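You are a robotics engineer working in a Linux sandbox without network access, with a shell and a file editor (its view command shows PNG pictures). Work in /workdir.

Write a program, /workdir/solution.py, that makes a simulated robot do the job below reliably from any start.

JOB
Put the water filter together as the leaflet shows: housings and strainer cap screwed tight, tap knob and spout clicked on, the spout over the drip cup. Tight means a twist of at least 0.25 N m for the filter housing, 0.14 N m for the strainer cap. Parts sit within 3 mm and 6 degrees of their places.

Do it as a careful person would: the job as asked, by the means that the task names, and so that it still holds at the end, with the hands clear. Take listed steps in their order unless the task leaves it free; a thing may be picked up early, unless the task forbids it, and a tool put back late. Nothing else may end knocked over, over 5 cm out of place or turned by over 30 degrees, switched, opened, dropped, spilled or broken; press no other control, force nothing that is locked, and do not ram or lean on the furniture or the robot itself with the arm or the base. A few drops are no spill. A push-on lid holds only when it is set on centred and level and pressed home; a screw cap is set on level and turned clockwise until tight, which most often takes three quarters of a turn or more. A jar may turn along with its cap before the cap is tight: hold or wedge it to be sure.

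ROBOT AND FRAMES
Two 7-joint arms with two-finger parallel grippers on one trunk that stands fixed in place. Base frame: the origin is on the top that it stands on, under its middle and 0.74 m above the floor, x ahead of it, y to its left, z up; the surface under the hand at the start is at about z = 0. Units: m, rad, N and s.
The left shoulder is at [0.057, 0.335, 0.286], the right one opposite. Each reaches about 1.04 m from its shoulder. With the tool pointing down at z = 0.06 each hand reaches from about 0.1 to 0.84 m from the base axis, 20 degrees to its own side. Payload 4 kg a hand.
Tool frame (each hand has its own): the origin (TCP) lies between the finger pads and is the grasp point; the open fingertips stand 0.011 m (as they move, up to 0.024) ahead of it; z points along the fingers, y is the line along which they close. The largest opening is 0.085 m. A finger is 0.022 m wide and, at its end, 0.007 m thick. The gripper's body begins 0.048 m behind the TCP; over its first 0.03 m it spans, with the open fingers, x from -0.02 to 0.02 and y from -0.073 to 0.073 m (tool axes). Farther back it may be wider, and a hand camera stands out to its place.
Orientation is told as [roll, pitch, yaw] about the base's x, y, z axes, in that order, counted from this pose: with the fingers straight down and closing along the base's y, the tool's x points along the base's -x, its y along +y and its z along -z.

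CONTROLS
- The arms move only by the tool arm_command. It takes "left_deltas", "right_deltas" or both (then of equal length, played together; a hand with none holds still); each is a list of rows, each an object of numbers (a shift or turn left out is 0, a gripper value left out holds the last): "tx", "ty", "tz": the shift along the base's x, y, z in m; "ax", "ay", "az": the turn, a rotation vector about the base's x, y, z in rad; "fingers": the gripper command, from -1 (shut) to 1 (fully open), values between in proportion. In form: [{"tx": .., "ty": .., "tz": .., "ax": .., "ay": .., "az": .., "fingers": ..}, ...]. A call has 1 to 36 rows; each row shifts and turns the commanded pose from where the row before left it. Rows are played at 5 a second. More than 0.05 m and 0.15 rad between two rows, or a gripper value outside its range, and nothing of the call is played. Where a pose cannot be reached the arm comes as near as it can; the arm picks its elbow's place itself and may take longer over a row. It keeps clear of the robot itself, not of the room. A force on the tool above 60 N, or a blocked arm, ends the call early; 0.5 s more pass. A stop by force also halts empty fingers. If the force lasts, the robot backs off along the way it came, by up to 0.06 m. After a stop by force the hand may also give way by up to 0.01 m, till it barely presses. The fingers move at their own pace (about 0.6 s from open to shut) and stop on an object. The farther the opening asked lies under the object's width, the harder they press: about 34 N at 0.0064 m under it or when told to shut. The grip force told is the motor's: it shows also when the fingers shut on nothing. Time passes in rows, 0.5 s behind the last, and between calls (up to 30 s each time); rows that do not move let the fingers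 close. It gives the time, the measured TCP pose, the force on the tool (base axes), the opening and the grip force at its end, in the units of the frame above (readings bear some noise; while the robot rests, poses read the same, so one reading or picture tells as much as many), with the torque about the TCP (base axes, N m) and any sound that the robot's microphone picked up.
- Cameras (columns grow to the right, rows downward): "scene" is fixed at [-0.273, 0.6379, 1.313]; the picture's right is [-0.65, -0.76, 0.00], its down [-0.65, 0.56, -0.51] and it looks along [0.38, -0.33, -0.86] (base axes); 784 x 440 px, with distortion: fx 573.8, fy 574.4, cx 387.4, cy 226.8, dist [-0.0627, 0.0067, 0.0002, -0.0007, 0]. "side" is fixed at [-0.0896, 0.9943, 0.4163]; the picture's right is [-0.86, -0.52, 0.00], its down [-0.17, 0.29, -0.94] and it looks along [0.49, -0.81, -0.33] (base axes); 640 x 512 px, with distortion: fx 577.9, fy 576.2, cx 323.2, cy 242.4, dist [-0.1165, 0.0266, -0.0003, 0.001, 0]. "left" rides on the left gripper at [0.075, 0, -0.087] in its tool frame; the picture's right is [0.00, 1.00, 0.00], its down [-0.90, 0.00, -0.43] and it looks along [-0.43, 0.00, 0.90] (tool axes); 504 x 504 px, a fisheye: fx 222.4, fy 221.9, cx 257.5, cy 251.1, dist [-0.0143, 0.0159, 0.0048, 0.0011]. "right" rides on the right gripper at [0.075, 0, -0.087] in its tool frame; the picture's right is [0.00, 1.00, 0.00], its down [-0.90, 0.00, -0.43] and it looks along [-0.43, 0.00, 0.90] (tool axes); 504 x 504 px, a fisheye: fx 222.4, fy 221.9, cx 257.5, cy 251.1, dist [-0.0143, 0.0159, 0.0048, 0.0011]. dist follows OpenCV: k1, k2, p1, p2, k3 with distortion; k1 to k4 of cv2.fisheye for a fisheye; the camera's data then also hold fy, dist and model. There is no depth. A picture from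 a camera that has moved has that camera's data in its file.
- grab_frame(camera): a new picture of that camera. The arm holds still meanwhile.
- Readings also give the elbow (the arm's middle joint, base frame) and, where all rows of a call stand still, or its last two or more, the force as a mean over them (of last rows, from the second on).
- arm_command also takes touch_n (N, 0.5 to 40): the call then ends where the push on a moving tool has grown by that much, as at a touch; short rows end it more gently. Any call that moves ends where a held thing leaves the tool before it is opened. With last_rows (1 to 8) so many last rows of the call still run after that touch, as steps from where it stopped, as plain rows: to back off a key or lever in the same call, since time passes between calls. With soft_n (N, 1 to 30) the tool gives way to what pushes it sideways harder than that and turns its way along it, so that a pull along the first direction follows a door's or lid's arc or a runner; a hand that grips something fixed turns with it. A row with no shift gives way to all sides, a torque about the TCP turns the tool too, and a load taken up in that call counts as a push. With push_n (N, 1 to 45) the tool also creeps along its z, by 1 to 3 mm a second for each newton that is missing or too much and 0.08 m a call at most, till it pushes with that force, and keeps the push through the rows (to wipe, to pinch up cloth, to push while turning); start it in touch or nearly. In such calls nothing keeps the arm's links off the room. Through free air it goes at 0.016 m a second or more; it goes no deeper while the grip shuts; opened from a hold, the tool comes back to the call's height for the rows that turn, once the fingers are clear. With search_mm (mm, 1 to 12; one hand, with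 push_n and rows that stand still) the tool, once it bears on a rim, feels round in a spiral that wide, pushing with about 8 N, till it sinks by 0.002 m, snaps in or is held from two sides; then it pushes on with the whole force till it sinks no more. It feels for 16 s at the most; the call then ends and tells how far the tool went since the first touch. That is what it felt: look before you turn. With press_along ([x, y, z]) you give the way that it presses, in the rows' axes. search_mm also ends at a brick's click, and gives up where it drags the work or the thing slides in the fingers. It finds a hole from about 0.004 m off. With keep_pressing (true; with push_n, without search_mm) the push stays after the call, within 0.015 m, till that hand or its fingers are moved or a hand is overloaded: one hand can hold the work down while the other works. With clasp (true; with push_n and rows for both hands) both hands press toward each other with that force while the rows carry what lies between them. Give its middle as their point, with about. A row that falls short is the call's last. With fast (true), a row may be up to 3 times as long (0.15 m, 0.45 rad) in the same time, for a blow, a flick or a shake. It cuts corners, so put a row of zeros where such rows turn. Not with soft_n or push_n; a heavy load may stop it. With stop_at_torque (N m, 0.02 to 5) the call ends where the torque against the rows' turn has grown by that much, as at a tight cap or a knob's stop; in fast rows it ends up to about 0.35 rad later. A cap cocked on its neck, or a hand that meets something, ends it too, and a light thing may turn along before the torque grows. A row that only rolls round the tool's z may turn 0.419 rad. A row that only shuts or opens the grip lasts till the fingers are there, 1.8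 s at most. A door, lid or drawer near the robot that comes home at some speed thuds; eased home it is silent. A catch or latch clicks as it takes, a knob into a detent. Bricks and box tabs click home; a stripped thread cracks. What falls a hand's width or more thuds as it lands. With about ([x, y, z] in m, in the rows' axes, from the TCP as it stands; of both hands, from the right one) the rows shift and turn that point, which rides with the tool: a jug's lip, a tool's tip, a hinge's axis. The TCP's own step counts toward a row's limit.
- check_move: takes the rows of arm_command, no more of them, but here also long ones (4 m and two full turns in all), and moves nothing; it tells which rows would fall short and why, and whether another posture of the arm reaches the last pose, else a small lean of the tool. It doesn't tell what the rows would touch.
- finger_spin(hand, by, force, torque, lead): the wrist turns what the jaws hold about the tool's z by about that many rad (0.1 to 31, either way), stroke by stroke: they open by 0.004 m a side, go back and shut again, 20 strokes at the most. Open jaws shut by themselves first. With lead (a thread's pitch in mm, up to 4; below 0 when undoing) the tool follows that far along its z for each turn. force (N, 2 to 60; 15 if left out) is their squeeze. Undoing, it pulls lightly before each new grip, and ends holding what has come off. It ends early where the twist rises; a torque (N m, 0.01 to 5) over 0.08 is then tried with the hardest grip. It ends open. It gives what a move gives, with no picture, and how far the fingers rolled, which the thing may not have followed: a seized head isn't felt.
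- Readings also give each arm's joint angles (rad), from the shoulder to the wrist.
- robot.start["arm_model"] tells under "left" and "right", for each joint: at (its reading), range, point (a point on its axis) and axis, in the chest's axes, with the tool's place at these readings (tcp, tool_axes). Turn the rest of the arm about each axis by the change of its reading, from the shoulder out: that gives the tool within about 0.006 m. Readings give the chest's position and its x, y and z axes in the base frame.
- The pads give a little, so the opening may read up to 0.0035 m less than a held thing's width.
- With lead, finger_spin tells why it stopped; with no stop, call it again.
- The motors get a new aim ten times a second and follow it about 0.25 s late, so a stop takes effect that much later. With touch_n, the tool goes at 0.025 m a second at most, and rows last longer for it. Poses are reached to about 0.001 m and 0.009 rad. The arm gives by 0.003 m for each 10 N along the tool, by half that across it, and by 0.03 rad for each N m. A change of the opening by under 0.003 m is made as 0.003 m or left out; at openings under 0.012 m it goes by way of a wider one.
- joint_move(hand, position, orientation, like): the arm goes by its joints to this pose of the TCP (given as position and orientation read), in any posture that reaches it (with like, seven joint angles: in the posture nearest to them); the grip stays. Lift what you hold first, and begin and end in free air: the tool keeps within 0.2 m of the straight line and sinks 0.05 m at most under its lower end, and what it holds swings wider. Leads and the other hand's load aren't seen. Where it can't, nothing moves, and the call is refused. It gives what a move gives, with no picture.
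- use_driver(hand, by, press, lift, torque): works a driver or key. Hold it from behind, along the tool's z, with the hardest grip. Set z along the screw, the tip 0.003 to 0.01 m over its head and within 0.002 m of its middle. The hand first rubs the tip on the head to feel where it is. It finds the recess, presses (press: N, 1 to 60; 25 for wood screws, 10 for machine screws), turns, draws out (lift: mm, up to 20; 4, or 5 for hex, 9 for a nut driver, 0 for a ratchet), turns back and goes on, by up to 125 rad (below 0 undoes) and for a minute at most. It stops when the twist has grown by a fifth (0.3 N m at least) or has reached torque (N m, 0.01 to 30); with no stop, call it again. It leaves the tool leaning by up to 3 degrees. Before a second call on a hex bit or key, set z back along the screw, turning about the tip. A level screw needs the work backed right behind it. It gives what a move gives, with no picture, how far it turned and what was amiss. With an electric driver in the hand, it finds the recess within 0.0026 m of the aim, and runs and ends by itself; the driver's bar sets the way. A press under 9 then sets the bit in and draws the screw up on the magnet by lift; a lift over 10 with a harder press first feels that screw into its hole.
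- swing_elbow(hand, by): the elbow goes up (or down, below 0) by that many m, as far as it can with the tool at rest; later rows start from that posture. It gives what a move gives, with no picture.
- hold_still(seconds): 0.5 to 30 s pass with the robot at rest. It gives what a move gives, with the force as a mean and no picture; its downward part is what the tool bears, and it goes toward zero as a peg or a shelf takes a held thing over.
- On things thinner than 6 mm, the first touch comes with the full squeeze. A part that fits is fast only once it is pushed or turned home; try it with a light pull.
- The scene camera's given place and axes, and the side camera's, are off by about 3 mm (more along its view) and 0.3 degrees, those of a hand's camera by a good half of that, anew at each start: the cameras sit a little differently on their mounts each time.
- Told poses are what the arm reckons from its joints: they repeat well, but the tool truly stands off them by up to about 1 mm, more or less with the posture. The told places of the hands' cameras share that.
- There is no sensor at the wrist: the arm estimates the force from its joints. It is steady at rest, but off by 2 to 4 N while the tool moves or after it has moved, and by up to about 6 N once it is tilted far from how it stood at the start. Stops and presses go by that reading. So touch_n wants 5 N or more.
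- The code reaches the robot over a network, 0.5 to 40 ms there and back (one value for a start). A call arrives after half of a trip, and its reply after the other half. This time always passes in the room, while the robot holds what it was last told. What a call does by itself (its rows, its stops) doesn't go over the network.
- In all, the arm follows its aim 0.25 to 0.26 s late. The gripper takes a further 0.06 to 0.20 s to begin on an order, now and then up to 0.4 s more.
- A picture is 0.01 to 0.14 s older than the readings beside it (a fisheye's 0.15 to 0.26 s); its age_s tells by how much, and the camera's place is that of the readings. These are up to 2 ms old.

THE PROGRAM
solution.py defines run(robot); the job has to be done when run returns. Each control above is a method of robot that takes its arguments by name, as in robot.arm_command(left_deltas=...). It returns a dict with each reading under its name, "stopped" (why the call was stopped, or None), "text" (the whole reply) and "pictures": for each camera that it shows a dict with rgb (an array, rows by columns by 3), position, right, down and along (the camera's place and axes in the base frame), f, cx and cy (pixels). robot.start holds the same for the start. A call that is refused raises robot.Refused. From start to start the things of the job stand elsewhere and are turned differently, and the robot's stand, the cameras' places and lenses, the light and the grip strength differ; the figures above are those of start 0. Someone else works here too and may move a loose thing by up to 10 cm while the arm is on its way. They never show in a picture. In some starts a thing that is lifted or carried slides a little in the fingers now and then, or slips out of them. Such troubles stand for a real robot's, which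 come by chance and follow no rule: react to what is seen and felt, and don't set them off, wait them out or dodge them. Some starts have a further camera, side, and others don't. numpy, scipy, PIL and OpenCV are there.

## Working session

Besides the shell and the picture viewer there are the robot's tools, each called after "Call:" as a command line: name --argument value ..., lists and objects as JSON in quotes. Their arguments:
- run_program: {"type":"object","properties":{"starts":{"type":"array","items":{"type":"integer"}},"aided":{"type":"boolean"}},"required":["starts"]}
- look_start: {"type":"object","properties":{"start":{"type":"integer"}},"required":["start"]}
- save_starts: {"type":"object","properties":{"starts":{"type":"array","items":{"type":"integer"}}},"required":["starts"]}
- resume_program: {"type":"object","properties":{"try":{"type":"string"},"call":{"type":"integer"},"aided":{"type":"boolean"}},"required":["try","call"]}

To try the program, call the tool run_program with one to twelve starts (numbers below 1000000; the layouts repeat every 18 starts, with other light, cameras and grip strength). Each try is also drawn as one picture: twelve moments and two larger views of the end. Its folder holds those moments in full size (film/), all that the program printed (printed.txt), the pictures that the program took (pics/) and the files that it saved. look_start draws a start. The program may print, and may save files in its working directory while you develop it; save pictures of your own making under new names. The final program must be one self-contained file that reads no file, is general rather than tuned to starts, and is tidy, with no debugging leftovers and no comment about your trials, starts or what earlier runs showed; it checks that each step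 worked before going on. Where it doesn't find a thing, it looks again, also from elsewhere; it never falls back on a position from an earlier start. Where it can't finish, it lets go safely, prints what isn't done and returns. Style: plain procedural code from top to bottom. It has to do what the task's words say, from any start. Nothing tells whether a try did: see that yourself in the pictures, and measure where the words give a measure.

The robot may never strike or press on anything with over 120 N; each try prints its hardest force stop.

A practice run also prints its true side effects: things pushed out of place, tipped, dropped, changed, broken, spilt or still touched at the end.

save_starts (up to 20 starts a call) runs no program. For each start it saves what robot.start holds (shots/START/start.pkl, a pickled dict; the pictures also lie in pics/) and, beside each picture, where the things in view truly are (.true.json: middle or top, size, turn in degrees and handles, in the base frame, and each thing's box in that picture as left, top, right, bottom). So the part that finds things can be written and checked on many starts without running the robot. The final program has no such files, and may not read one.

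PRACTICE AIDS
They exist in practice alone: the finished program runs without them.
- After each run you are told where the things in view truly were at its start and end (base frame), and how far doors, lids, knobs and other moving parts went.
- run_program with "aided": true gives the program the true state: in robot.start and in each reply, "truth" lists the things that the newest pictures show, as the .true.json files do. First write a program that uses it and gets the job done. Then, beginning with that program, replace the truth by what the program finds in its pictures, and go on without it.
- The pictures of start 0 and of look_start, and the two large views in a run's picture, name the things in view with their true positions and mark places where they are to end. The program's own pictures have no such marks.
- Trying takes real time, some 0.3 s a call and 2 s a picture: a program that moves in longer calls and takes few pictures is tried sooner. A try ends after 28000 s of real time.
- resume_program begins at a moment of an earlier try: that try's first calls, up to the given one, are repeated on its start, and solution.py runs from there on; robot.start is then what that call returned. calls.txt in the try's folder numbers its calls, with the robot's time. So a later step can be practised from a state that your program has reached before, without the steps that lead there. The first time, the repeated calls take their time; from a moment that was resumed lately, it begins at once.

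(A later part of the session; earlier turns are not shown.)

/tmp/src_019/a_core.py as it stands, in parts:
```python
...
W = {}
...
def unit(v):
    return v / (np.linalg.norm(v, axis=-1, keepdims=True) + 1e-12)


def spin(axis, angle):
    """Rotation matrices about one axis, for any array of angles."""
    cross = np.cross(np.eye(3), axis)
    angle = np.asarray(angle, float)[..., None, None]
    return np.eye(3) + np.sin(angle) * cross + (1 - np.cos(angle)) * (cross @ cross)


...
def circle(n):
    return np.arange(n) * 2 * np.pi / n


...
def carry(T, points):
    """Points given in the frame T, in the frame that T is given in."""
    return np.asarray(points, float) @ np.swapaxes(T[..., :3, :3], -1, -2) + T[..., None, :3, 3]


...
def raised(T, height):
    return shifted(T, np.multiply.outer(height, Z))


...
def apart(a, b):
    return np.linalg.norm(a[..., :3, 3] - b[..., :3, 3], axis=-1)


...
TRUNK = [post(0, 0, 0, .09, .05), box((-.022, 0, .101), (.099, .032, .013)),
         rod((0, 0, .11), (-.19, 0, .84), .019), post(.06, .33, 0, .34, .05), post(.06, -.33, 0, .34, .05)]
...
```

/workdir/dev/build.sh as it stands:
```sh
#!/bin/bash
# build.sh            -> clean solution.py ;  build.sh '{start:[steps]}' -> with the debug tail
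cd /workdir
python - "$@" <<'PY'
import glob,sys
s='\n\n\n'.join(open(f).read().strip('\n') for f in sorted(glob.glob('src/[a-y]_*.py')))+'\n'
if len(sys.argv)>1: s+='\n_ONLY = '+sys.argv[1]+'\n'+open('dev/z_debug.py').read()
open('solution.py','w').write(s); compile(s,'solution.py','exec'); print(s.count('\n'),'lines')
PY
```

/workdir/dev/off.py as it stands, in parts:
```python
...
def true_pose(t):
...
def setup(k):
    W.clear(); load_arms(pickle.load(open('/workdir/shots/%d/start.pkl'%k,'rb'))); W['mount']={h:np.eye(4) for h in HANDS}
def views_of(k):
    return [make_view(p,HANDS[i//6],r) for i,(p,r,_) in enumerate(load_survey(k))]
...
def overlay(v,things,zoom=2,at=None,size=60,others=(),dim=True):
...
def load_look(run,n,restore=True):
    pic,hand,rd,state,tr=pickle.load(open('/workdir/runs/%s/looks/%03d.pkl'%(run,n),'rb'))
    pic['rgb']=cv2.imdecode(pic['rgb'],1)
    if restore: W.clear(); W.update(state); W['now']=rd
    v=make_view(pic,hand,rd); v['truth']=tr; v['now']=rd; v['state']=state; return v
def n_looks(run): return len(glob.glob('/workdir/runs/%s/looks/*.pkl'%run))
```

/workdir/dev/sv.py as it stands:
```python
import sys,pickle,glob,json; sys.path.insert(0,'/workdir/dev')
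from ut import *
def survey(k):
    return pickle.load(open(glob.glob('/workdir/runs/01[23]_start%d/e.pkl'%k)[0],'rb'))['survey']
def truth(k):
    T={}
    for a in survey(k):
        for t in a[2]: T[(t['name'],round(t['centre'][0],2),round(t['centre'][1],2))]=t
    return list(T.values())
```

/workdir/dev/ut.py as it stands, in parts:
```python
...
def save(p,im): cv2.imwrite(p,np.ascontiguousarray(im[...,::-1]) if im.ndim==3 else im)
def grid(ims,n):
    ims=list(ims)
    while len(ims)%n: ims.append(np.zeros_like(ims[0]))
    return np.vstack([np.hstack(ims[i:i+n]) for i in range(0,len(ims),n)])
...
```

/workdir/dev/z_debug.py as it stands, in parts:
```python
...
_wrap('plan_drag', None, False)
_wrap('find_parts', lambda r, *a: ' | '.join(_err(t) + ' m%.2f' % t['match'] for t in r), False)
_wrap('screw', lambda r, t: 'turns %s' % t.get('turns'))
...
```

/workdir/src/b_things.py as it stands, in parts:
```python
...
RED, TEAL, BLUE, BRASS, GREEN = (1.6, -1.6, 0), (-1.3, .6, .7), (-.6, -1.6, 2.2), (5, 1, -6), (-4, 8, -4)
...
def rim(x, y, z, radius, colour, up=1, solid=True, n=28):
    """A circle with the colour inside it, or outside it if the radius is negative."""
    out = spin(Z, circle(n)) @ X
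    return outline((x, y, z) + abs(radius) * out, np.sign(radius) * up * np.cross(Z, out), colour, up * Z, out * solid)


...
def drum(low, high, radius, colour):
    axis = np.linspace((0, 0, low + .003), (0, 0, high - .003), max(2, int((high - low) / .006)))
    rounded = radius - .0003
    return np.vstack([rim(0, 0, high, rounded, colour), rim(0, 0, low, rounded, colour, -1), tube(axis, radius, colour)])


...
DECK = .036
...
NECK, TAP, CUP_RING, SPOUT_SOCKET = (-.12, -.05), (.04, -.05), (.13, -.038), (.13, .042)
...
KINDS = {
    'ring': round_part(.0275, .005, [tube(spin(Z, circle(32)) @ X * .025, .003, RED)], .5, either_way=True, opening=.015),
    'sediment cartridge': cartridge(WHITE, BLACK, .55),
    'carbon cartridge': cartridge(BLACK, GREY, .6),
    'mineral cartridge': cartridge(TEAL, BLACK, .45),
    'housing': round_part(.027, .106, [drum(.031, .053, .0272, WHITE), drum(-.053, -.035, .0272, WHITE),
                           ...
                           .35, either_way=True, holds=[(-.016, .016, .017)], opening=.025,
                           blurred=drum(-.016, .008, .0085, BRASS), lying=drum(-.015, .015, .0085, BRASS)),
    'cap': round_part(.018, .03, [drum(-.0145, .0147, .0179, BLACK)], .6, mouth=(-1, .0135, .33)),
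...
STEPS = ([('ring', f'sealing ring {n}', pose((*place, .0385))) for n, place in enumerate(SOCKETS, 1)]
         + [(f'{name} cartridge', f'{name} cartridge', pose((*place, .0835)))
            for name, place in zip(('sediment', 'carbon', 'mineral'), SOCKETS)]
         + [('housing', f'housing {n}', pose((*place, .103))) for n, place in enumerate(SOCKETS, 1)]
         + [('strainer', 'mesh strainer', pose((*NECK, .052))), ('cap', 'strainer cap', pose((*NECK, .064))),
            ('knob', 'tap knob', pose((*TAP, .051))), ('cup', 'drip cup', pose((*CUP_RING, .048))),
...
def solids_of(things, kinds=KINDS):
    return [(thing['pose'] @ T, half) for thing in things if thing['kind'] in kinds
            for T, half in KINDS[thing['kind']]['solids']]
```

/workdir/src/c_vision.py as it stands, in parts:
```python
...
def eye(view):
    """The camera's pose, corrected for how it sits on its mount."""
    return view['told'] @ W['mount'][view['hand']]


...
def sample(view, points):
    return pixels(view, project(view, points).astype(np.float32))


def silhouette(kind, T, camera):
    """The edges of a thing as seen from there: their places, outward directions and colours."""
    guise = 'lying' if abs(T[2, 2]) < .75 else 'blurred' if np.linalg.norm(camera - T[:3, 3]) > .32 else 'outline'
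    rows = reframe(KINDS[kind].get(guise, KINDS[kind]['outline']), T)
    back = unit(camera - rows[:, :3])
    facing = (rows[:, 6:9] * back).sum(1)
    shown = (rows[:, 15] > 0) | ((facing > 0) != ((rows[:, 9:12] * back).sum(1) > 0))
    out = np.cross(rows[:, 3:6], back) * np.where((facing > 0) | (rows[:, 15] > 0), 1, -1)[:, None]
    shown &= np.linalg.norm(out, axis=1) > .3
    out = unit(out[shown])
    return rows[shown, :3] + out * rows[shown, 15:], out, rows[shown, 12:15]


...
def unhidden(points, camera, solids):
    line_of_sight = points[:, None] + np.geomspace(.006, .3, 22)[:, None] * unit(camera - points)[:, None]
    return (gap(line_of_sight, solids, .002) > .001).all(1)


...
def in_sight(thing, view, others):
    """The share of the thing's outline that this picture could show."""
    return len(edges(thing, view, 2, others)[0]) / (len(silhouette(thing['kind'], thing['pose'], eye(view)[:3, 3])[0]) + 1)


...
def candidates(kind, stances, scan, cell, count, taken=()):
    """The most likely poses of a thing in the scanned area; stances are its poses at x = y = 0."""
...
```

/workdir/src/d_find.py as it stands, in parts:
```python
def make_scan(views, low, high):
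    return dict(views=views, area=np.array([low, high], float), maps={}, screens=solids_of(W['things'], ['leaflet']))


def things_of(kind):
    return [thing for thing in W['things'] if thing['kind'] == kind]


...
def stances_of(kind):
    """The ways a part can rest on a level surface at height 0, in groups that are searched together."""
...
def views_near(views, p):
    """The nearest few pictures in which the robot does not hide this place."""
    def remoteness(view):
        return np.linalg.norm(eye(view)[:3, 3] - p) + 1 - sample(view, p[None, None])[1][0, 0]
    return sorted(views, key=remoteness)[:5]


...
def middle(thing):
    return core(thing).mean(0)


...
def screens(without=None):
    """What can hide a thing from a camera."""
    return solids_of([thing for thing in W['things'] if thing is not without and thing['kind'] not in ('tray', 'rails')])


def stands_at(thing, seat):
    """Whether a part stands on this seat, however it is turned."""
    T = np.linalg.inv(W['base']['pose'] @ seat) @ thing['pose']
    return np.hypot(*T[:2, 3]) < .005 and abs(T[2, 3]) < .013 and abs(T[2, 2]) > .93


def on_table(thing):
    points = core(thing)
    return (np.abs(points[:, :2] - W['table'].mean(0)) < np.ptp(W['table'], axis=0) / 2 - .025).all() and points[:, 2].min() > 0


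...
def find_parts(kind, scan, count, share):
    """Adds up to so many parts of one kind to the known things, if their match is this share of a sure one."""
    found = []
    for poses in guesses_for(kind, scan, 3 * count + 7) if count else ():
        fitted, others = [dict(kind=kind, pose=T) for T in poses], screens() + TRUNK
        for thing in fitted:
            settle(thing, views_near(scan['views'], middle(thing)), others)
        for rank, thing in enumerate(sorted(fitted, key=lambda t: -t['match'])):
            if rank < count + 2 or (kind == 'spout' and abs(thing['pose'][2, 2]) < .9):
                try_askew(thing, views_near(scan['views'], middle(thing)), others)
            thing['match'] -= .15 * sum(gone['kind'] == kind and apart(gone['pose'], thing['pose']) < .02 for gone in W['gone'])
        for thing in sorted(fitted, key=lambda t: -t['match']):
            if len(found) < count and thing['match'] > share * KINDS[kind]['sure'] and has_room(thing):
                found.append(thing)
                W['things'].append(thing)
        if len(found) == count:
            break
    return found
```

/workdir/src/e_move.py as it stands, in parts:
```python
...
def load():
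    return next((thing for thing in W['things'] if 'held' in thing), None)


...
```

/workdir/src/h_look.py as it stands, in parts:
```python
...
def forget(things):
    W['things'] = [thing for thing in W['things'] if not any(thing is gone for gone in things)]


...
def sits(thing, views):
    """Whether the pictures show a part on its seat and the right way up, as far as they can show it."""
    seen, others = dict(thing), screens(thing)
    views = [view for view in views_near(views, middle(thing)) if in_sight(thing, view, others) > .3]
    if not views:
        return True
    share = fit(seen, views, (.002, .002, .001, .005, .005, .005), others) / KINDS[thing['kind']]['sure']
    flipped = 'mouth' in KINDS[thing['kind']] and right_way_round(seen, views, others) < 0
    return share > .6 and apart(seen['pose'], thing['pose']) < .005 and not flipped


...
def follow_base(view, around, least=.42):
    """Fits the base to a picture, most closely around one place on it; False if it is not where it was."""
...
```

```bash
cd /workdir; cat > dev/t27.py <<'EOF'
__name__='x'; exec(open('/workdir/dev/off.py').read())
np.set_printoptions(precision=1,suppress=True,linewidth=200)
for k in [int(a) for a in sys.argv[1:]] or range(18):
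    setup(k); V=views_of(k); tr=truth(k); W['things']=[]; W['gone']=[]; W['table']=pickle.load(open('/tmp/big%d.pkl'%k,'rb'))[2]
    for t in tr:
        u=true_pose(t)
        if not any(w['kind']==u['kind'] and apart(u['pose'],w['pose'])<.02 for w in W['things']): W['things'].append(u)
    st=things_of('strainer')[0]; forget([st]); scan=make_scan(V,W['table'][0]+.025,W['table'][1]-.025); s='#%d'%k
    for rows in (rim(0,0,-.006,.007,BRASS,solid=False),rim(0,0,-.006,.0085,BRASS,solid=False),rim(0,0,-.006,.011,BRASS,solid=False),rim(0,0,-.012,.011,BRASS,solid=False),rim(0,0,0,.011,BRASS,solid=False),rim(0,0,-.006,.013,BRASS,solid=False)):
        KINDS['strainer']['blurred']=rows
        poses=candidates('strainer',raised(stances_of('strainer')[0],.002),scan,.0025,10,screens()+TRUNK); d=[apart(T,st['pose'])*1000 for T in poses] or [999]
        s+='  %5.1f %d/%d'%(min(d),np.argmin(d),len(poses))
    print(s,flush=True)
EOF
python dev/t27.py; tail -14 /tmp/t2.txt
```

```text
#0    6.3 0/10    4.5 0/10    3.0 0/10    3.0 0/10    4.1 0/10    2.3 0/10
#1   16.4 0/10   13.0 0/10   13.7 0/10   13.2 1/10   12.5 0/10   12.5 0/10
#2    2.3 0/10    2.3 0/10    3.0 0/10    3.0 0/10    2.3 0/10    4.5 0/10
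#3    4.2 0/10    4.2 0/10    2.4 0/10    2.4 0/10    2.4 0/10    2.4 0/10
#4    3.2 0/10    2.5 0/10    3.7 0/10    3.7 0/10    2.3 0/10    3.7 0/10
#5    2.9 0/10    2.9 0/10    2.1 0/10    2.1 0/10    2.1 0/10    2.1 0/10
#6    4.5 0/10    3.0 0/10    2.3 0/10    2.3 0/10    2.3 0/10    2.3 0/10
#7    7.7 0/10    3.6 0/10    3.6 0/10    3.6 0/10    3.6 0/10    3.6 0/10
#8    2.3 0/10    2.5 0/10    3.0 0/10    3.2 0/10    2.3 0/10    3.0 0/10
#9    4.5 0/10    2.5 0/10    2.5 0/10    2.5 0/10    2.5 0/10    2.5 0/10
#10    6.3 0/10    4.0 0/10    2.2 0/10    2.2 0/10    4.0 0/10    2.2 0/10
#11    3.7 0/10    3.7 0/10    5.0 0/10    5.9 1/10    3.7 0/10    6.8 0/10
#12    9.2 0/10    7.1 0/10    3.9 0/10    3.9 0/10    7.1 0/10    3.9 0/10
#13    5.5 0/10    3.4 0/10    3.5 0/10    5.1 0/10    3.4 0/10    5.1 0/10
#14    3.9 0/10    2.3 0/10    2.3 0/10    2.3 0/10    2.3 0/10    2.3 0/10
#15    4.6 0/10    2.9 0/10    2.7 0/10    2.9 0/10    2.7 0/10    2.4 0/10
#16    4.7 0/10    3.6 0/10    2.9 0/10    2.9 0/10    2.9 0/10    2.9 0/10
#17    4.3 0/10    4.3 0/10    2.4 0/10    2.4 0/10    4.3 0/10    2.4 0/10
#15 27s missing [] trays 2
#16 26s missing [] trays 2
#17 27s missing [] trays 2
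base [63.4 63.9 67.5 68.3] 0.76
carbon cartridge [82.8 84.5 85.9 86.6] 0.91
mineral cartridge [67.3 69.3 69.9 73.9] 0.79
knob [66.2 70.2 77.3 81.3] 0.85
ring [61.9 62.4 66.5 66.5] 0.81
cap [77.1 79.3 79.5 79.6] 0.83
spout [42.  43.8 45.3 46.1] 0.48
housing [46.3 47.3 51.5 52.6] 0.66
cup [64.9 66.  67.8 68. ] 0.72
sediment cartridge [46.9 59.6 62.1 62.6] 0.69
strainer [43.  45.5 46.7 48.3] 0.49
```

```bash
cd /workdir; python - <<'EOF'
p='src/c_vision.py'; s=open(p).read()
s=s.replace("""    guise = 'lying' if abs(T[2, 2]) < .75 else 'blurred' if np.linalg.norm(camera - T[:3, 3]) > .32 else 'outline'
""","""    distance = np.linalg.norm(camera - T[:3, 3])
    guise = 'lying' if abs(T[2, 2]) < .75 else 'mapped' if distance > 9 else 'blurred' if distance > .32 else 'outline'
""")
open(p,'w').write(s)
p='src/b_things.py'; s=open(p).read()
s=s.replace("""lying=drum(-.015, .015, .0085, BRASS)),""","""lying=drum(-.015, .015, .0085, BRASS),
                           mapped=rim(0, 0, -.006, .011, BRASS, solid=False)),""")
open(p,'w').write(s)
EOF
cat > dev/t28.py <<'EOF'
__name__='x'; exec(open('/workdir/dev/off.py').read())
import re
np.set_printoptions(precision=1,suppress=True,linewidth=200)
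_fit=fit; M=[]
def fit(*a,**k):
    M.append((_fit(*a,**k),a[0]['pose'].copy())); return M[-1][0]
for run in sys.argv[1:]:
    L=open('/workdir/runs/%s/log.txt'%run).read(); s=run[4:]
    for m in re.finditer(r'LOOK (\d+) (.)\n(?:.*follow_base.*\n)?.*<sits (\w+) (\w+)@\[(.*?)\]',L):
        n=int(m.group(1)); v=load_look(run,n); p=np.array(m.group(5).split(),float)/1000
        t=min([t for t in W['things'] if t['kind'].startswith(m.group(4))],key=lambda t:np.linalg.norm(t['pose'][:3,3]-p))
        ok=follow_base(v,t['pose'][:3,3],.33); mb=M[-1][0]; M.clear(); r=sits(t,[v])
        s+=' | %s%s b%.2f s%.2f'%(t['kind'][:3],'' if r else ' NO',mb,in_sight(t,v,screens(t)))+(' m%.2f d%.1f'%(M[-1][0]/KINDS[t['kind']]['sure'],apart(M[-1][1],t['pose'])*1000) if M else '')
    print(s)
EOF
python dev/t28.py 019_start{5,15,2,12,8,0}
```

```text
start5 | rin b0.87 s0.49 m1.31 d1.8 | rin b0.90 s0.48 m1.00 d2.4 | rin b0.89 s0.48 m1.36 d0.8 | rin b0.86 s0.49 m1.43 d1.1 | sed b0.72 s0.76 m1.30 d0.6 | car b0.85 s0.83 m1.11 d1.2 | min b0.77 s0.79 m1.40 d0.5 | hou b0.83 s0.87 m1.48 d0.5 | hou b0.74 s0.82 m1.47 d0.5 | hou b0.82 s0.85 m1.32 d0.4 | hou b0.79 s0.82 m1.71 d0.5 | hou b0.71 s0.85 m1.34 d0.2 | hou b0.75 s0.82 m1.61 d0.7 | str b0.80 s0.45 m0.66 d0.3 | cap b0.84 s0.97 m1.10 d1.4 | cap b0.84 s0.97 m1.17 d1.0 | cup b0.71 s0.98 m1.63 d0.9
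start15 | rin b0.87 s0.48 m1.20 d1.6 | rin b0.88 s0.48 m1.24 d1.7 | rin b0.89 s0.49 m1.41 d1.7 | rin b0.86 s0.49 m1.09 d4.7 | rin b0.82 s0.49 m1.26 d0.5 | sed b0.79 s0.78 m1.30 d0.7 | car b0.75 s0.78 m1.17 d0.4 | min b0.78 s0.76 m1.38 d1.2 | hou b0.89 s0.82 m1.48 d0.2 | hou b0.78 s0.82 m1.60 d0.2 | hou b0.69 s0.82 m1.54 d0.9 | hou b0.69 s0.84 m1.31 d0.9 | hou b0.75 s0.82 m1.44 d0.3 | hou b0.75 s0.82 m1.64 d0.6 | str b0.82 s0.45 m0.75 d0.9 | cap b0.67 s0.97 m0.97 d0.6 | cap b0.82 s0.97 m1.12 d0.5 | cup b0.70 s0.98 m1.44 d1.4
start2 | rin b0.88 s0.46 m1.32 d1.7 | rin b0.88 s0.46 m1.43 d0.6 | rin b0.85 s0.49 m1.31 d0.6 | sed b0.83 s0.76 m1.25 d0.8 | car b0.77 s0.73 m0.98 d0.7 | min b0.74 s0.76 m1.30 d1.1 | hou b0.81 s0.87 m1.46 d0.7 | hou b0.67 s0.82 m1.43 d0.8 | hou b0.63 s0.67 m1.50 d0.4 | hou b0.79 s0.81 m1.55 d0.5 | hou b0.74 s0.82 m1.46 d0.4 | hou b0.83 s0.80 m1.30 d0.4 | str b0.72 s0.45 m0.65 d1.2 | cap b0.76 s0.97 m1.10 d0.3 | cap b0.81 s0.97 m1.23 d0.7 | cup b0.72 s0.98 m1.68 d0.7
start12 | rin b0.91 s0.49 m1.45 d0.9 | rin b0.85 s0.49 m0.95 d4.1 | rin b0.87 s0.46 m1.37 d1.4 | rin b0.85 s0.49 m1.10 d2.3 | rin b0.84 s0.46 m1.18 d1.8 | rin b0.84 s0.48 m1.20 d1.8 | sed b0.74 s0.76 m1.30 d1.3 | car b0.79 s0.76 m1.17 d1.0 | min b0.74 s0.76 m1.36 d0.5 | hou b0.89 s0.79 m1.29 d0.6 | hou b0.76 s0.82 m1.53 d0.7 | hou b0.84 s0.52 m1.70 d0.8 | hou b0.77 s0.82 m1.52 d0.7 | hou b0.68 s0.87 m1.36 d0.5 | hou b0.75 s0.82 m1.46 d0.7 | str b0.77 s0.45 m0.74 d0.7 | cap b0.76 s0.97 m1.03 d0.5
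start8 | rin b0.88 s0.49 m1.43 d1.2 | rin b0.89 s0.49 m1.42 d1.2 | rin b0.88 s0.48 m1.40 d0.8 | sed b0.87 s0.76 m1.33 d0.8 | car b0.81 s0.76 m1.04 d1.5 | min b0.76 s0.80 m1.30 d1.0 | hou b0.80 s0.84 m1.41 d0.4 | hou b0.78 s0.79 m1.57 d0.8 | hou b0.62 s0.67 m1.46 d0.8 | hou b0.86 s0.82 m1.34 d0.6
start0 | rin b0.81 s0.49 m1.19 d2.3 | rin b0.90 s0.46 m1.30 d2.2 | rin b0.90 s0.48 m1.30 d2.2 | rin b0.86 s0.49 m1.38 d2.4 | rin b0.89 s0.51 m1.46 d1.3
```

```bash
cd /workdir; cat > dev/t29.py <<'EOF'
__name__='x'; exec(open('/workdir/dev/off.py').read())
import re
np.set_printoptions(precision=1,suppress=True,linewidth=200)
_fit=fit; M=[]
def fit(*a,**k):
    M.append((_fit(*a,**k),a[0]['pose'].copy())); return M[-1][0]
out={}
for run in sys.argv[1:]:
    L=open('/workdir/runs/%s/log.txt'%run).read(); s=run[4:]
    for m in re.finditer(r'LOOK (\d+) (.)\n(?:.*follow_base.*\n)?.*<sits (\w+) (\w+)@\[(.*?)\]',L):
        n=int(m.group(1)); v=load_look(run,n)
        follow_base(v,W['base']['pose'][:3,3],.33)
        for kind,name,seat in STEPS:
            t=dict(kind=kind,pose=W['base']['pose']@seat)
            if any(apart(u['pose'],t['pose'])<.015 and u['kind']==kind for u in W['things']) or in_sight(t,v,screens())<.3 or np.linalg.norm(eye(v)[:3,3]-t['pose'][:3,3])>.28: continue
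            M.clear(); r=sits(t,[v]); out.setdefault(kind,[]).append((round(M[-1][0]/KINDS[kind]['sure'],2),bool(r)))
for k,o in out.items(): print(k,len(o),[(float(a),b) for a,b in sorted(o)[::-1][:6]])
EOF
python dev/t29.py 019_start{5,15,2,12,8,0}
```

```text
ring 19 [(0.02, False), (0.02, False), (0.02, False), (0.02, False), (0.02, False), (0.02, False)]
sediment cartridge 25 [(0.33, False), (0.3, False), (0.27, False), (0.27, False), (0.26, False), (0.26, False)]
mineral cartridge 27 [(0.17, False), (0.14, False), (0.13, False), (0.12, False), (0.11, False), (0.1, False)]
housing 141 [(0.81, True), (0.69, True), (0.62, True), (0.57, False), (0.57, False), (0.55, False)]
strainer 26 [(0.42, False), (0.31, False), (0.29, False), (0.27, False), (0.26, False), (0.22, False)]
cap 43 [(0.42, False), (0.39, False), (0.39, False), (0.38, False), (0.37, False), (0.36, False)]
carbon cartridge 23 [(0.33, False), (0.32, False), (0.31, False), (0.3, False), (0.27, False), (0.27, False)]
knob 38 [(0.03, False), (0.03, False), (0.03, False), (0.03, False), (0.03, False), (0.03, False)]
spout 27 [(0.75, True), (0.65, True), (0.65, True), (0.65, True), (0.58, False), (0.56, False)]
cup 14 [(0.55, False), (0.48, False), (0.45, False), (0.43, False), (0.43, False), (0.41, False)]
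```

```bash
cd /workdir; cat > dev/t30.py <<'EOF'
__name__='x'; exec(open('/workdir/dev/off.py').read())
import re
ims=[]
for run in sys.argv[1:]:
    L=open('/workdir/runs/%s/log.txt'%run).read()
    n=int(re.search(r'LOOK (\d+) (.)\n(?:.*follow_base.*\n)?.*<sits (\w+) stra',L).group(1))
    k=int(re.search(r'LOOK (\d+) (.)\n(?:.*follow_base.*\n)?.*<sits (\w+) sedi',L).group(1))
    for j in (n,k):
        v=load_look(run,j); follow_base(v,W['base']['pose'][:3,3],.33); t=dict(kind='strainer',pose=W['base']['pose']@STEPS[9][2])
        ims+=[overlay(v,[],4,t['pose'][:3,3],32),overlay(v,[t],4,t['pose'][:3,3],32,solids_of([u for u in W['things'] if u['kind']!='strainer']))]
save('/workdir/dev/a.png',grid(ims,4))
EOF
python dev/t30.py 019_start{5,15,2,12}
```

```text
(no output)
```

View /workdir/dev/a.png

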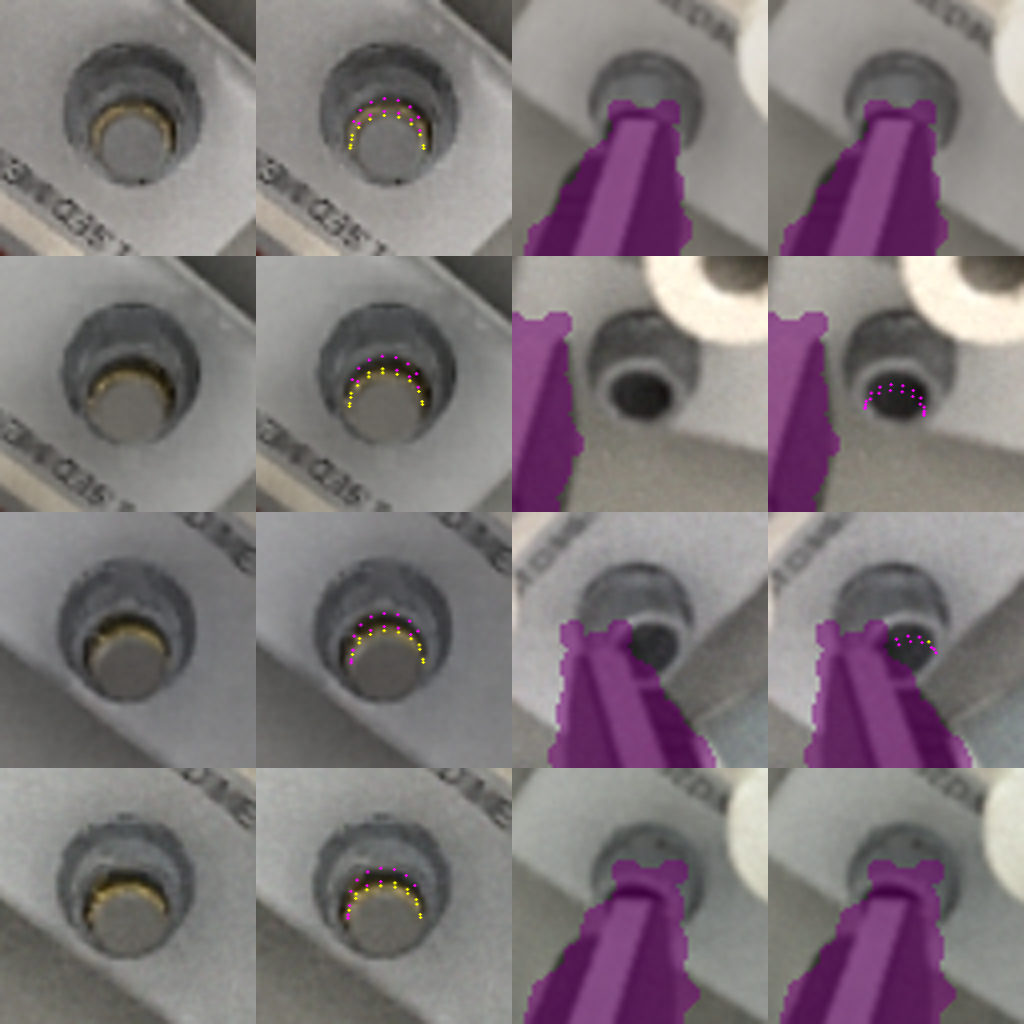

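```bash
cd /workdir; python - <<'EOF'
p='src/d_find.py'; s=open(p).read()
s=s.replace('''def on_table(thing):''','''def light_in_neck(views):
    """For each picture that looks into the neck, how light it is there beside the deck: an empty neck is dark."""
    ring, others = spin(Z, circle(8)) @ X, solids_of(W['things'], ['cap', 'housing', 'spout', 'leaflet'])
    points = carry(W['base']['pose'], np.array([(*NECK, .06) + .003 * ring, (*NECK, DECK) + .026 * ring]))
    shares = []
    for view in views:
        camera = eye(view)[:3, 3]
        colours, clear = sample(view, points)
        if unit(camera - points[0, 0])[2] > .8 and clear[0].min() > .99 and unhidden(points[0], camera, others).all():
            shares.append(np.median(colours[0, :, 1]) / np.median(colours[1, :, 1]))
    return shares


def on_table(thing):''')
open(p,'w').write(s)
EOF
cat > dev/t31.py <<'EOF'
__name__='x'; exec(open('/workdir/dev/off.py').read())
import re
A={0:[],1:[]}
for run in sys.argv[1:]:
    for n in range(14,n_looks(run)):
        v=load_look(run,n)
        if 'base' not in W or load(): continue
        st=[t for t in things_of('strainer') if stands_at(t,STEPS[9][2])]
        r=light_in_neck([v])
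        if r: A[int(bool(st))].append((round(float(r[0]),2),run[4:],n,round(float(np.linalg.norm(eye(v)[:3,3]-(W['base']['pose']@STEPS[9][2])[:3,3])),2)))
print(len(A[0]),sorted(A[0])[::-1][:14],np.median([a[0] for a in A[0]])); print(len(A[1]),sorted(A[1]))
EOF
python dev/t31.py 019_start{5,15,2,12,8,0}
```

```text
124 [(1.3, 'start2', 100, 0.37), (1.26, 'start2', 99, 0.26), (1.05, 'start12', 105, 0.27), (0.98, 'start12', 107, 0.38), (0.83, 'start12', 104, 0.28), (0.71, 'start2', 101, 0.38), (0.67, 'start12', 106, 0.39), (0.63, 'start2', 81, 0.28), (0.52, 'start2', 80, 0.28), (0.43, 'start0', 73, 0.43), (0.42, 'start2', 87, 0.25), (0.42, 'start15', 26, 0.27), (0.39, 'start0', 95, 0.43), (0.37, 'start2', 88, 0.26)] 0.27
4 [(0.69, 'start2', 110, 0.22), (0.73, 'start12', 151, 0.22), (0.78, 'start15', 84, 0.22), (0.8, 'start5', 79, 0.22)]
```

```bash
cd /workdir; python - <<'EOF'
p='src/h_look.py'; s=open(p).read()
s=s.replace('''    seen, others = dict(thing), screens(thing)
    views = [view for view in views_near(views, middle(thing)) if in_sight(thing, view, others) > .3]
''','''    seen, others, views = dict(thing), screens(thing), views_near(views, middle(thing))
    if thing['kind'] == 'strainer':
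        return np.median(light_in_neck(views) or [1]) > .52
    views = [view for view in views if in_sight(thing, view, others) > .3]
''')
s=s.replace("return share > .6 and apart(","return share > .7 and apart(")
open(p,'w').write(s)
p='src/d_find.py'; s=open(p).read()
s=s.replace('''        if len(found) == count:
            break
    return found
''','''        if len(found) == count:
            return found
    if kind == 'strainer' and count and min(light_in_neck(scan['views']), default=0) > .6:
        found = [dict(kind=kind, pose=W['base']['pose'] @ seat) for name, _, seat in STEPS if name == kind]
        W['things'] += found
    return found
''')
open(p,'w').write(s)
p='dev/z_debug.py'; s=open(p).read()
s=s.replace("' m%.2f' % t['match'] for t in r","' m%.2f' % t.get('match', 0) for t in r")
open(p,'w').write(s)
EOF
dev/build.sh "{'limit':2800}"
```

```text
1869 lines
```

Call:
run_program --starts '[0,1,2,3,4,8,12,9]' --aided true

```text
start 0: the program ran to its end; ended at 1820 s after 917 calls; force stops 0; side effects: none; picture: runs/021_start0/film.png
truly, at the start (base frame, m): water filter base middle [0.334, 0.061, 0.029], turned -79.0 degrees; sealing ring middle [0.25, 0.46, 0.015], turned -90.0 degrees; sediment cartridge middle [0.382, 0.346, 0.052], turned -55.0 degrees; sealing ring middle [0.25, 0.372, 0.015], turned -90.0 degrees; carbon cartridge middle [0.413, -0.25, 0.052], turned 2.0 degrees; sealing ring middle [0.228, -0.208, 0.015], turned -85.0 degrees; mineral cartridge middle [0.4, 0.455, 0.052], turned -56.0 degrees; mesh strainer middle [0.392, 0.526, 0.016], turned -93.0 degrees; drip cup middle [0.55, -0.222, 0.012], turned 90.0 degrees; filter housing middle [0.586, 0.382, 0.027], turned -34.0 degrees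; filter housing middle [0.138, 0.477, 0.027], turned -111.0 degrees; filter housing middle [0.383, -0.453, 0.027], turned -33.0 degrees; strainer cap middle [0.179, 0.16, 0.015], turned 72.0 degrees; spout middle [0.389, -0.31, 0.071], turned -85.0 degrees; tap knob middle [0.366, -0.262, 0.015], turned 9.0 degrees; water filter leaflet middle [0.603, 0.064, 0.133], turned -89.0 degrees
truly, at the end (base frame, m): water filter base middle [0.334, 0.061, 0.029], turned -79.0 degrees; sealing ring middle [0.36, 0.105, 0.038], turned -87.0 degrees; sediment cartridge middle [0.346, 0.185, 0.084], turned -84.0 degrees; sealing ring middle [0.346, 0.183, 0.039], turned -16.0 degrees; carbon cartridge middle [0.361, 0.107, 0.084], turned -23.0 degrees; sealing ring middle [0.375, 0.028, 0.038], turned -150.0 degrees; mineral cartridge middle [0.375, 0.029, 0.084], turned -115.0 degrees; mesh strainer middle [0.392, 0.526, 0.016], turned -93.0 degrees; drip cup middle [0.55, -0.222, 0.012], turned 90.0 degrees; filter housing middle [0.36, 0.106, 0.094], turned -76.0 degrees; filter housing middle [0.375, 0.027, 0.094], turned -169.0 degrees; filter housing middle [0.346, 0.185, 0.094], turned -30.0 degrees; strainer cap middle [0.179, 0.16, 0.015], turned 72.0 degrees; spout middle [0.389, -0.31, 0.071], turned -85.0 degrees; tap knob middle [0.366, -0.262, 0.015], turned 9.0 degrees
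Not fitted: mesh strainer, strainer cap, tap knob, drip cup, spout
sim 1820 s, cpu 231 s, 178 MB, 917 calls

start 1: the program ran to its end; ended at 1614 s after 856 calls; force stops 0; side effects: none; picture: runs/021_start1/film.png
truly, at the start (base frame, m): water filter base middle [0.35, 0.067, 0.029], turned -92.0 degrees; sealing ring middle [0.248, 0.452, 0.015], turned -93.0 degrees; sediment cartridge middle [0.312, 0.388, 0.052], turned 48.0 degrees; sealing ring middle [0.243, 0.364, 0.015], turned -93.0 degrees; carbon cartridge middle [0.285, -0.382, 0.052], turned 104.0 degrees; sealing ring middle [0.256, -0.239, 0.015], turned -89.0 degrees; mineral cartridge middle [0.19, 0.547, 0.048], turned 38.0 degrees; mesh strainer middle [0.173, 0.455, 0.008], turned -114.0 degrees; drip cup middle [0.176, -0.005, 0.012], turned -17.0 degrees; filter housing middle [0.295, 0.579, 0.027], turned 141.0 degrees; filter housing middle [0.58, 0.353, 0.027], turned 75.0 degrees; filter housing middle [0.153, -0.177, 0.027], turned -89.0 degrees; strainer cap middle [0.176, 0.138, 0.015], turned -67.0 degrees; spout middle [0.411, -0.351, 0.071], turned -89.0 degrees; tap knob middle [0.328, -0.282, 0.015], turned 17.0 degrees; water filter leaflet middle [0.592, 0.06, 0.133], turned -90.0 degrees
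truly, at the end (base frame, m): water filter base middle [0.35, 0.068, 0.029], turned -92.0 degrees; sealing ring middle [0.382, 0.027, 0.038], turned -177.0 degrees; sediment cartridge middle [0.387, 0.187, 0.084], turned 17.0 degrees; sealing ring middle [0.387, 0.186, 0.038], turned -41.0 degrees; carbon cartridge middle [0.384, 0.107, 0.084], turned 165.0 degrees; sealing ring middle [0.385, 0.108, 0.038], turned -101.0 degrees; mineral cartridge middle [0.383, 0.026, 0.084], turned -63.0 degrees; mesh strainer middle [0.303, 0.19, 0.052], turned -108.0 degrees; drip cup middle [0.307, -0.062, 0.048], turned -79.0 degrees; filter housing middle [0.383, 0.027, 0.094], turned 178.0 degrees; filter housing middle [0.387, 0.187, 0.094], turned 80.0 degrees; filter housing middle [0.385, 0.107, 0.094], turned -159.0 degrees; strainer cap middle [0.303, 0.189, 0.058], turned -105.0 degrees; spout middle [0.351, -0.062, 0.104], turned -92.0 degrees; tap knob middle [0.299, 0.029, 0.05], turned 106.0 degrees
The water filter is put together.
sim 1614 s, cpu 91 s, 174 MB, 856 calls

start 2: the program ran to its end; ended at 1584 s after 788 calls; force stops 0; side effects: none; picture: runs/021_start2/film.png
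truly, at the start (base frame, m): water filter base middle [0.342, -0.14, 0.029], turned -90.0 degrees; sealing ring middle [0.25, 0.26, 0.015], turned -90.0 degrees; sediment cartridge middle [0.359, 0.172, 0.052], turned 175.0 degrees; sealing ring middle [0.25, 0.172, 0.015], turned -90.0 degrees; carbon cartridge middle [0.261, -0.502, 0.052], turned 32.0 degrees; sealing ring middle [0.25, -0.415, 0.015], turned -90.0 degrees; mineral cartridge middle [0.314, 0.349, 0.048], turned 74.0 degrees; mesh strainer middle [0.326, 0.118, 0.02], turned 24.0 degrees; drip cup middle [0.159, -0.601, 0.012], turned -8.0 degrees; filter housing middle [0.533, 0.216, 0.027], turned -101.0 degrees; filter housing middle [0.199, -0.027, 0.027], turned -103.0 degrees; filter housing middle [0.174, -0.223, 0.027], turned 111.0 degrees; strainer cap middle [0.581, 0.334, 0.015], turned 52.0 degrees; spout middle [0.403, -0.53, 0.071], turned -90.0 degrees; tap knob middle [0.333, -0.411, 0.015], turned -100.0 degrees; water filter leaflet middle [0.604, -0.091, 0.133], turned -91.0 degrees
truly, at the end (base frame, m): water filter base middle [0.342, -0.139, 0.029], turned -90.0 degrees; sealing ring middle [0.375, -0.099, 0.038], turned -90.0 degrees; sediment cartridge middle [0.376, -0.019, 0.084], turned 155.0 degrees; sealing ring middle [0.376, -0.02, 0.039], turned -59.0 degrees; carbon cartridge middle [0.375, -0.1, 0.084], turned 115.0 degrees; sealing ring middle [0.376, -0.178, 0.039], turned -122.0 degrees; mineral cartridge middle [0.375, -0.179, 0.084], turned 47.0 degrees; mesh strainer middle [0.326, 0.118, 0.02], turned 24.0 degrees; drip cup middle [0.159, -0.601, 0.012], turned -8.0 degrees; filter housing middle [0.705, 0.184, 0.027], turned -10.0 degrees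; filter housing middle [0.376, -0.099, 0.094], turned -169.0 degrees; filter housing middle [0.376, -0.019, 0.094], turned 153.0 degrees; strainer cap middle [0.581, 0.334, 0.015], turned 52.0 degrees; spout middle [0.403, -0.53, 0.071], turned -90.0 degrees; tap knob middle [0.333, -0.411, 0.015], turned -100.0 degrees
Not fitted: housing 3, mesh strainer, strainer cap, tap knob, drip cup, spout
sim 1584 s, cpu 183 s, 197 MB, 788 calls

start 3: the program ran to its end; ended at 1262 s after 618 calls; force stops 0; side effects: none; picture: runs/021_start3/film.png
truly, at the start (base frame, m): water filter base middle [0.343, -0.148, 0.029], turned -87.0 degrees; sealing ring middle [0.242, 0.25, 0.015], turned -88.0 degrees; sediment cartridge middle [0.343, 0.197, 0.052], turned -175.0 degrees; sealing ring middle [0.245, 0.162, 0.015], turned -88.0 degrees; carbon cartridge middle [0.202, -0.227, 0.048], turned -155.0 degrees; sealing ring middle [0.25, -0.415, 0.015], turned -90.0 degrees; mineral cartridge middle [0.174, -0.12, 0.048], turned -4.0 degrees; mesh strainer middle [0.454, 0.096, 0.02], turned -42.0 degrees; drip cup middle [0.299, -0.541, 0.016], turned -115.0 degrees; filter housing middle [0.211, 0.367, 0.027], turned -34.0 degrees; filter housing middle [0.384, 0.37, 0.027], turned -1.0 degrees; filter housing middle [0.31, -0.665, 0.027], turned -14.0 degrees; strainer cap middle [0.406, 0.257, 0.019], turned -25.0 degrees; spout middle [0.403, -0.53, 0.071], turned -90.0 degrees; tap knob middle [0.371, -0.467, 0.015], turned 4.0 degrees; water filter leaflet middle [0.603, -0.087, 0.133], turned -89.0 degrees
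truly, at the end (base frame, m): water filter base middle [0.343, -0.148, 0.029], turned -87.0 degrees; sealing ring middle [0.371, -0.027, 0.038], turned 158.0 degrees; sediment cartridge middle [0.369, -0.026, 0.084], turned 158.0 degrees; sealing ring middle [0.378, -0.187, 0.038], turned -154.0 degrees; carbon cartridge middle [0.375, -0.107, 0.084], turned -132.0 degrees; sealing ring middle [0.374, -0.106, 0.039], turned -107.0 degrees; mineral cartridge middle [0.38, -0.187, 0.084], turned 19.0 degrees; mesh strainer middle [0.454, 0.096, 0.02], turned -42.0 degrees; drip cup middle [0.299, -0.541, 0.016], turned -115.0 degrees; filter housing middle [0.371, -0.027, 0.094], turned 162.0 degrees; filter housing middle [0.379, -0.187, 0.094], turned -168.0 degrees; filter housing middle [0.375, -0.107, 0.094], turned -79.0 degrees; strainer cap middle [0.406, 0.257, 0.019], turned -25.0 degrees; spout middle [0.403, -0.53, 0.071], turned -90.0 degrees; tap knob middle [0.371, -0.467, 0.015], turned 4.0 degrees
Not fitted: mesh strainer, strainer cap, tap knob, drip cup, spout
sim 1262 s, cpu 240 s, 173 MB, 618 calls

start 4: the program ran to its end; ended at 1908 s after 996 calls; force stops 0; side effects: none; picture: runs/021_start4/film.png
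truly, at the start (base frame, m): water filter base middle [0.287, -0.172, 0.029], turned -88.0 degrees; sealing ring middle [0.193, 0.249, 0.015], turned -91.0 degrees; sediment cartridge middle [0.284, 0.172, 0.052], turned -91.0 degrees; sealing ring middle [0.191, 0.161, 0.015], turned -91.0 degrees; carbon cartridge middle [0.213, -0.635, 0.052], turned 150.0 degrees; sealing ring middle [0.175, -0.502, 0.015], turned -87.0 degrees; mineral cartridge middle [0.108, -0.032, 0.048], turned 41.0 degrees; mesh strainer middle [0.521, 0.227, 0.016], turned 33.0 degrees; drip cup middle [0.557, -0.558, 0.012], turned 136.0 degrees; filter housing middle [0.282, 0.347, 0.027], turned 170.0 degrees; filter housing middle [0.323, 0.256, 0.031], turned 153.0 degrees; filter housing middle [0.357, -0.541, 0.031], turned -171.0 degrees; strainer cap middle [0.162, -0.123, 0.015], turned 49.0 degrees; spout middle [0.334, -0.608, 0.071], turned -87.0 degrees; tap knob middle [0.263, -0.508, 0.015], turned -161.0 degrees; water filter leaflet middle [0.516, -0.204, 0.133], turned -89.0 degrees
truly, at the end (base frame, m): water filter base middle [0.288, -0.17, 0.029], turned -89.0 degrees; sealing ring middle [0.32, -0.049, 0.039], turned 164.0 degrees; sediment cartridge middle [0.318, -0.049, 0.084], turned -114.0 degrees; sealing ring middle [0.32, -0.129, 0.038], turned -59.0 degrees; carbon cartridge middle [0.321, -0.129, 0.084], turned -124.0 degrees; sealing ring middle [0.323, -0.209, 0.038], turned -47.0 degrees; mineral cartridge middle [0.323, -0.209, 0.084], turned 69.0 degrees; mesh strainer middle [0.236, -0.05, 0.052], turned -107.0 degrees; drip cup middle [0.253, -0.302, 0.048], turned -163.0 degrees; filter housing middle [0.321, -0.129, 0.094], turned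 -2.0 degrees; filter housing middle [0.319, -0.049, 0.094], turned 80.0 degrees; filter housing middle [0.323, -0.209, 0.094], turned 5.0 degrees; strainer cap middle [0.235, -0.051, 0.058], turned 122.0 degrees; spout middle [0.295, -0.301, 0.104], turned -87.0 degrees; tap knob middle [0.239, -0.211, 0.05], turned -30.0 degrees
The water filter is put together.
sim 1908 s, cpu 139 s, 171 MB, 996 calls

start 8: the program ran to its end; ended at 1311 s after 632 calls; force stops 0; side effects: none; picture: runs/021_start8/film.png
truly, at the start (base frame, m): water filter base middle [0.352, -0.013, 0.029], turned -91.0 degrees; sealing ring middle [0.25, 0.36, 0.015], turned -90.0 degrees; sediment cartridge middle [0.348, 0.297, 0.052], turned -104.0 degrees; sealing ring middle [0.25, 0.272, 0.015], turned -90.0 degrees; carbon cartridge middle [0.548, -0.328, 0.048], turned -166.0 degrees; sealing ring middle [0.25, -0.315, 0.015], turned -90.0 degrees; mineral cartridge middle [0.602, 0.31, 0.048], turned 40.0 degrees; mesh strainer middle [0.297, 0.201, 0.02], turned 171.0 degrees; drip cup middle [0.149, -0.263, 0.012], turned 48.0 degrees; filter housing middle [0.424, 0.292, 0.031], turned -178.0 degrees; filter housing middle [0.397, 0.433, 0.027], turned 0.0 degrees; filter housing middle [0.409, -0.394, 0.031], turned -88.0 degrees; strainer cap middle [0.2, -0.11, 0.015], turned 86.0 degrees; spout middle [0.403, -0.43, 0.071], turned -90.0 degrees; tap knob middle [0.342, -0.332, 0.015], turned -74.0 degrees; water filter leaflet middle [0.6, -0.04, 0.133], turned -89.0 degrees
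truly, at the end (base frame, m): water filter base middle [0.351, -0.013, 0.029], turned -91.0 degrees; sealing ring middle [0.386, 0.026, 0.038], turned 159.0 degrees; sediment cartridge middle [0.387, 0.107, 0.084], turned -125.0 degrees; sealing ring middle [0.388, 0.106, 0.039], turned -60.0 degrees; carbon cartridge middle [0.387, 0.028, 0.084], turned -115.0 degrees; sealing ring middle [0.385, -0.053, 0.039], turned -113.0 degrees; mineral cartridge middle [0.385, -0.052, 0.084], turned 20.0 degrees; mesh strainer middle [0.297, 0.201, 0.02], turned 171.0 degrees; drip cup middle [0.149, -0.263, 0.012], turned 48.0 degrees; filter housing middle [0.387, 0.107, 0.094], turned 92.0 degrees; filter housing middle [0.386, 0.027, 0.094], turned -169.0 degrees; filter housing middle [0.402, -0.382, 0.031], turned -73.0 degrees; strainer cap middle [0.2, -0.11, 0.015], turned 86.0 degrees; spout middle [0.403, -0.43, 0.071], turned -90.0 degrees; tap knob middle [0.342, -0.332, 0.015], turned -74.0 degrees
Not fitted: housing 3, mesh strainer, strainer cap, tap knob, drip cup, spout
sim 1311 s, cpu 136 s, 173 MB, 632 calls

start 12: the program ran to its end; ended at 1641 s after 814 calls; force stops 0; side effects: none; picture: runs/021_start12/film.png
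truly, at the start (base frame, m): water filter base middle [0.342, -0.14, 0.029], turned -90.0 degrees; sealing ring middle [0.25, 0.26, 0.015], turned -90.0 degrees; sediment cartridge middle [0.321, 0.172, 0.052], turned -88.0 degrees; sealing ring middle [0.25, 0.172, 0.015], turned -90.0 degrees; carbon cartridge middle [0.457, -0.299, 0.048], turned -178.0 degrees; sealing ring middle [0.214, -0.469, 0.015], turned -80.0 degrees; mineral cartridge middle [0.426, 0.112, 0.052], turned -31.0 degrees; mesh strainer middle [0.087, 0.104, 0.016], turned 129.0 degrees; drip cup middle [0.404, -0.435, 0.016], turned 22.0 degrees; filter housing middle [0.562, 0.169, 0.027], turned 74.0 degrees; filter housing middle [0.166, -0.057, 0.027], turned 143.0 degrees; filter housing middle [0.173, -0.298, 0.027], turned 81.0 degrees; strainer cap middle [0.115, 0.045, 0.015], turned -132.0 degrees; spout middle [0.385, -0.555, 0.071], turned -80.0 degrees; tap knob middle [0.353, -0.514, 0.015], turned 115.0 degrees; water filter leaflet middle [0.592, -0.14, 0.133], turned -90.0 degrees
truly, at the end (base frame, m): water filter base middle [0.342, -0.14, 0.029], turned -90.0 degrees; sealing ring middle [0.376, -0.181, 0.039], turned 146.0 degrees; sediment cartridge middle [0.376, -0.021, 0.084], turned -108.0 degrees; sealing ring middle [0.377, -0.02, 0.038], turned -36.0 degrees; carbon cartridge middle [0.376, -0.1, 0.084], turned -127.0 degrees; sealing ring middle [0.376, -0.101, 0.038], turned -87.0 degrees; mineral cartridge middle [0.375, -0.181, 0.084], turned -46.0 degrees; mesh strainer middle [0.087, 0.104, 0.016], turned 129.0 degrees; drip cup middle [0.404, -0.435, 0.016], turned 22.0 degrees; filter housing middle [0.376, -0.02, 0.094], turned 169.0 degrees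; filter housing middle [0.376, -0.1, 0.094], turned -100.0 degrees; filter housing middle [0.376, -0.18, 0.094], turned -56.0 degrees; strainer cap middle [0.115, 0.045, 0.015], turned -132.0 degrees; spout middle [0.385, -0.555, 0.071], turned -80.0 degrees; tap knob middle [0.353, -0.514, 0.015], turned 115.0 degrees
Not fitted: mesh strainer, strainer cap, tap knob, drip cup, spout
sim 1641 s, cpu 258 s, 174 MB, 814 calls

start 9: the program ran to its end; ended at 2163 s after 1080 calls; force stops 0; side effects: none; picture: runs/021_start9/film.png
truly, at the start (base frame, m): water filter base middle [0.337, -0.167, 0.029], turned 91.0 degrees; sealing ring middle [0.25, 0.26, 0.015], turned -90.0 degrees; sediment cartridge middle [0.327, 0.168, 0.052], turned 170.0 degrees; sealing ring middle [0.25, 0.172, 0.015], turned -90.0 degrees; carbon cartridge middle [0.176, -0.253, 0.048], turned -171.0 degrees; sealing ring middle [0.25, -0.415, 0.015], turned -90.0 degrees; mineral cartridge middle [0.502, 0.229, 0.048], turned 78.0 degrees; mesh strainer middle [0.342, 0.039, 0.016], turned 174.0 degrees; drip cup middle [0.236, -0.495, 0.016], turned 31.0 degrees; filter housing middle [0.373, 0.372, 0.027], turned -167.0 degrees; filter housing middle [0.146, 0.026, 0.027], turned 112.0 degrees; filter housing middle [0.52, -0.643, 0.027], turned -56.0 degrees; strainer cap middle [0.173, -0.159, 0.015], turned -117.0 degrees; spout middle [0.403, -0.53, 0.071], turned -90.0 degrees; tap knob middle [0.342, -0.47, 0.015], turned -90.0 degrees; cartridge tray middle [0.342, 0.19, 0.006], turned -90.0 degrees
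truly, at the end (base frame, m): water filter base middle [0.336, -0.166, 0.029], turned 91.0 degrees; sealing ring middle [0.303, -0.287, 0.039], turned 10.0 degrees; sediment cartridge middle [0.302, -0.286, 0.084], turned 120.0 degrees; sealing ring middle [0.303, -0.207, 0.038], turned -174.0 degrees; carbon cartridge middle [0.303, -0.207, 0.084], turned 136.0 degrees; sealing ring middle [0.301, -0.125, 0.038], turned -135.0 degrees; mineral cartridge middle [0.301, -0.126, 0.084], turned 28.0 degrees; mesh strainer middle [0.386, -0.285, 0.052], turned 134.0 degrees; drip cup middle [0.372, -0.036, 0.048], turned 117.0 degrees; filter housing middle [0.302, -0.206, 0.094], turned 49.0 degrees; filter housing middle [0.302, -0.126, 0.094], turned 131.0 degrees; filter housing middle [0.303, -0.286, 0.094], turned 109.0 degrees; strainer cap middle [0.387, -0.285, 0.058], turned 179.0 degrees; spout middle [0.33, -0.039, 0.104], turned 86.0 degrees; tap knob middle [0.386, -0.125, 0.05], turned -112.0 degrees
The water filter is put together.
sim 2163 s, cpu 200 s, 169 MB, 1080 calls
```

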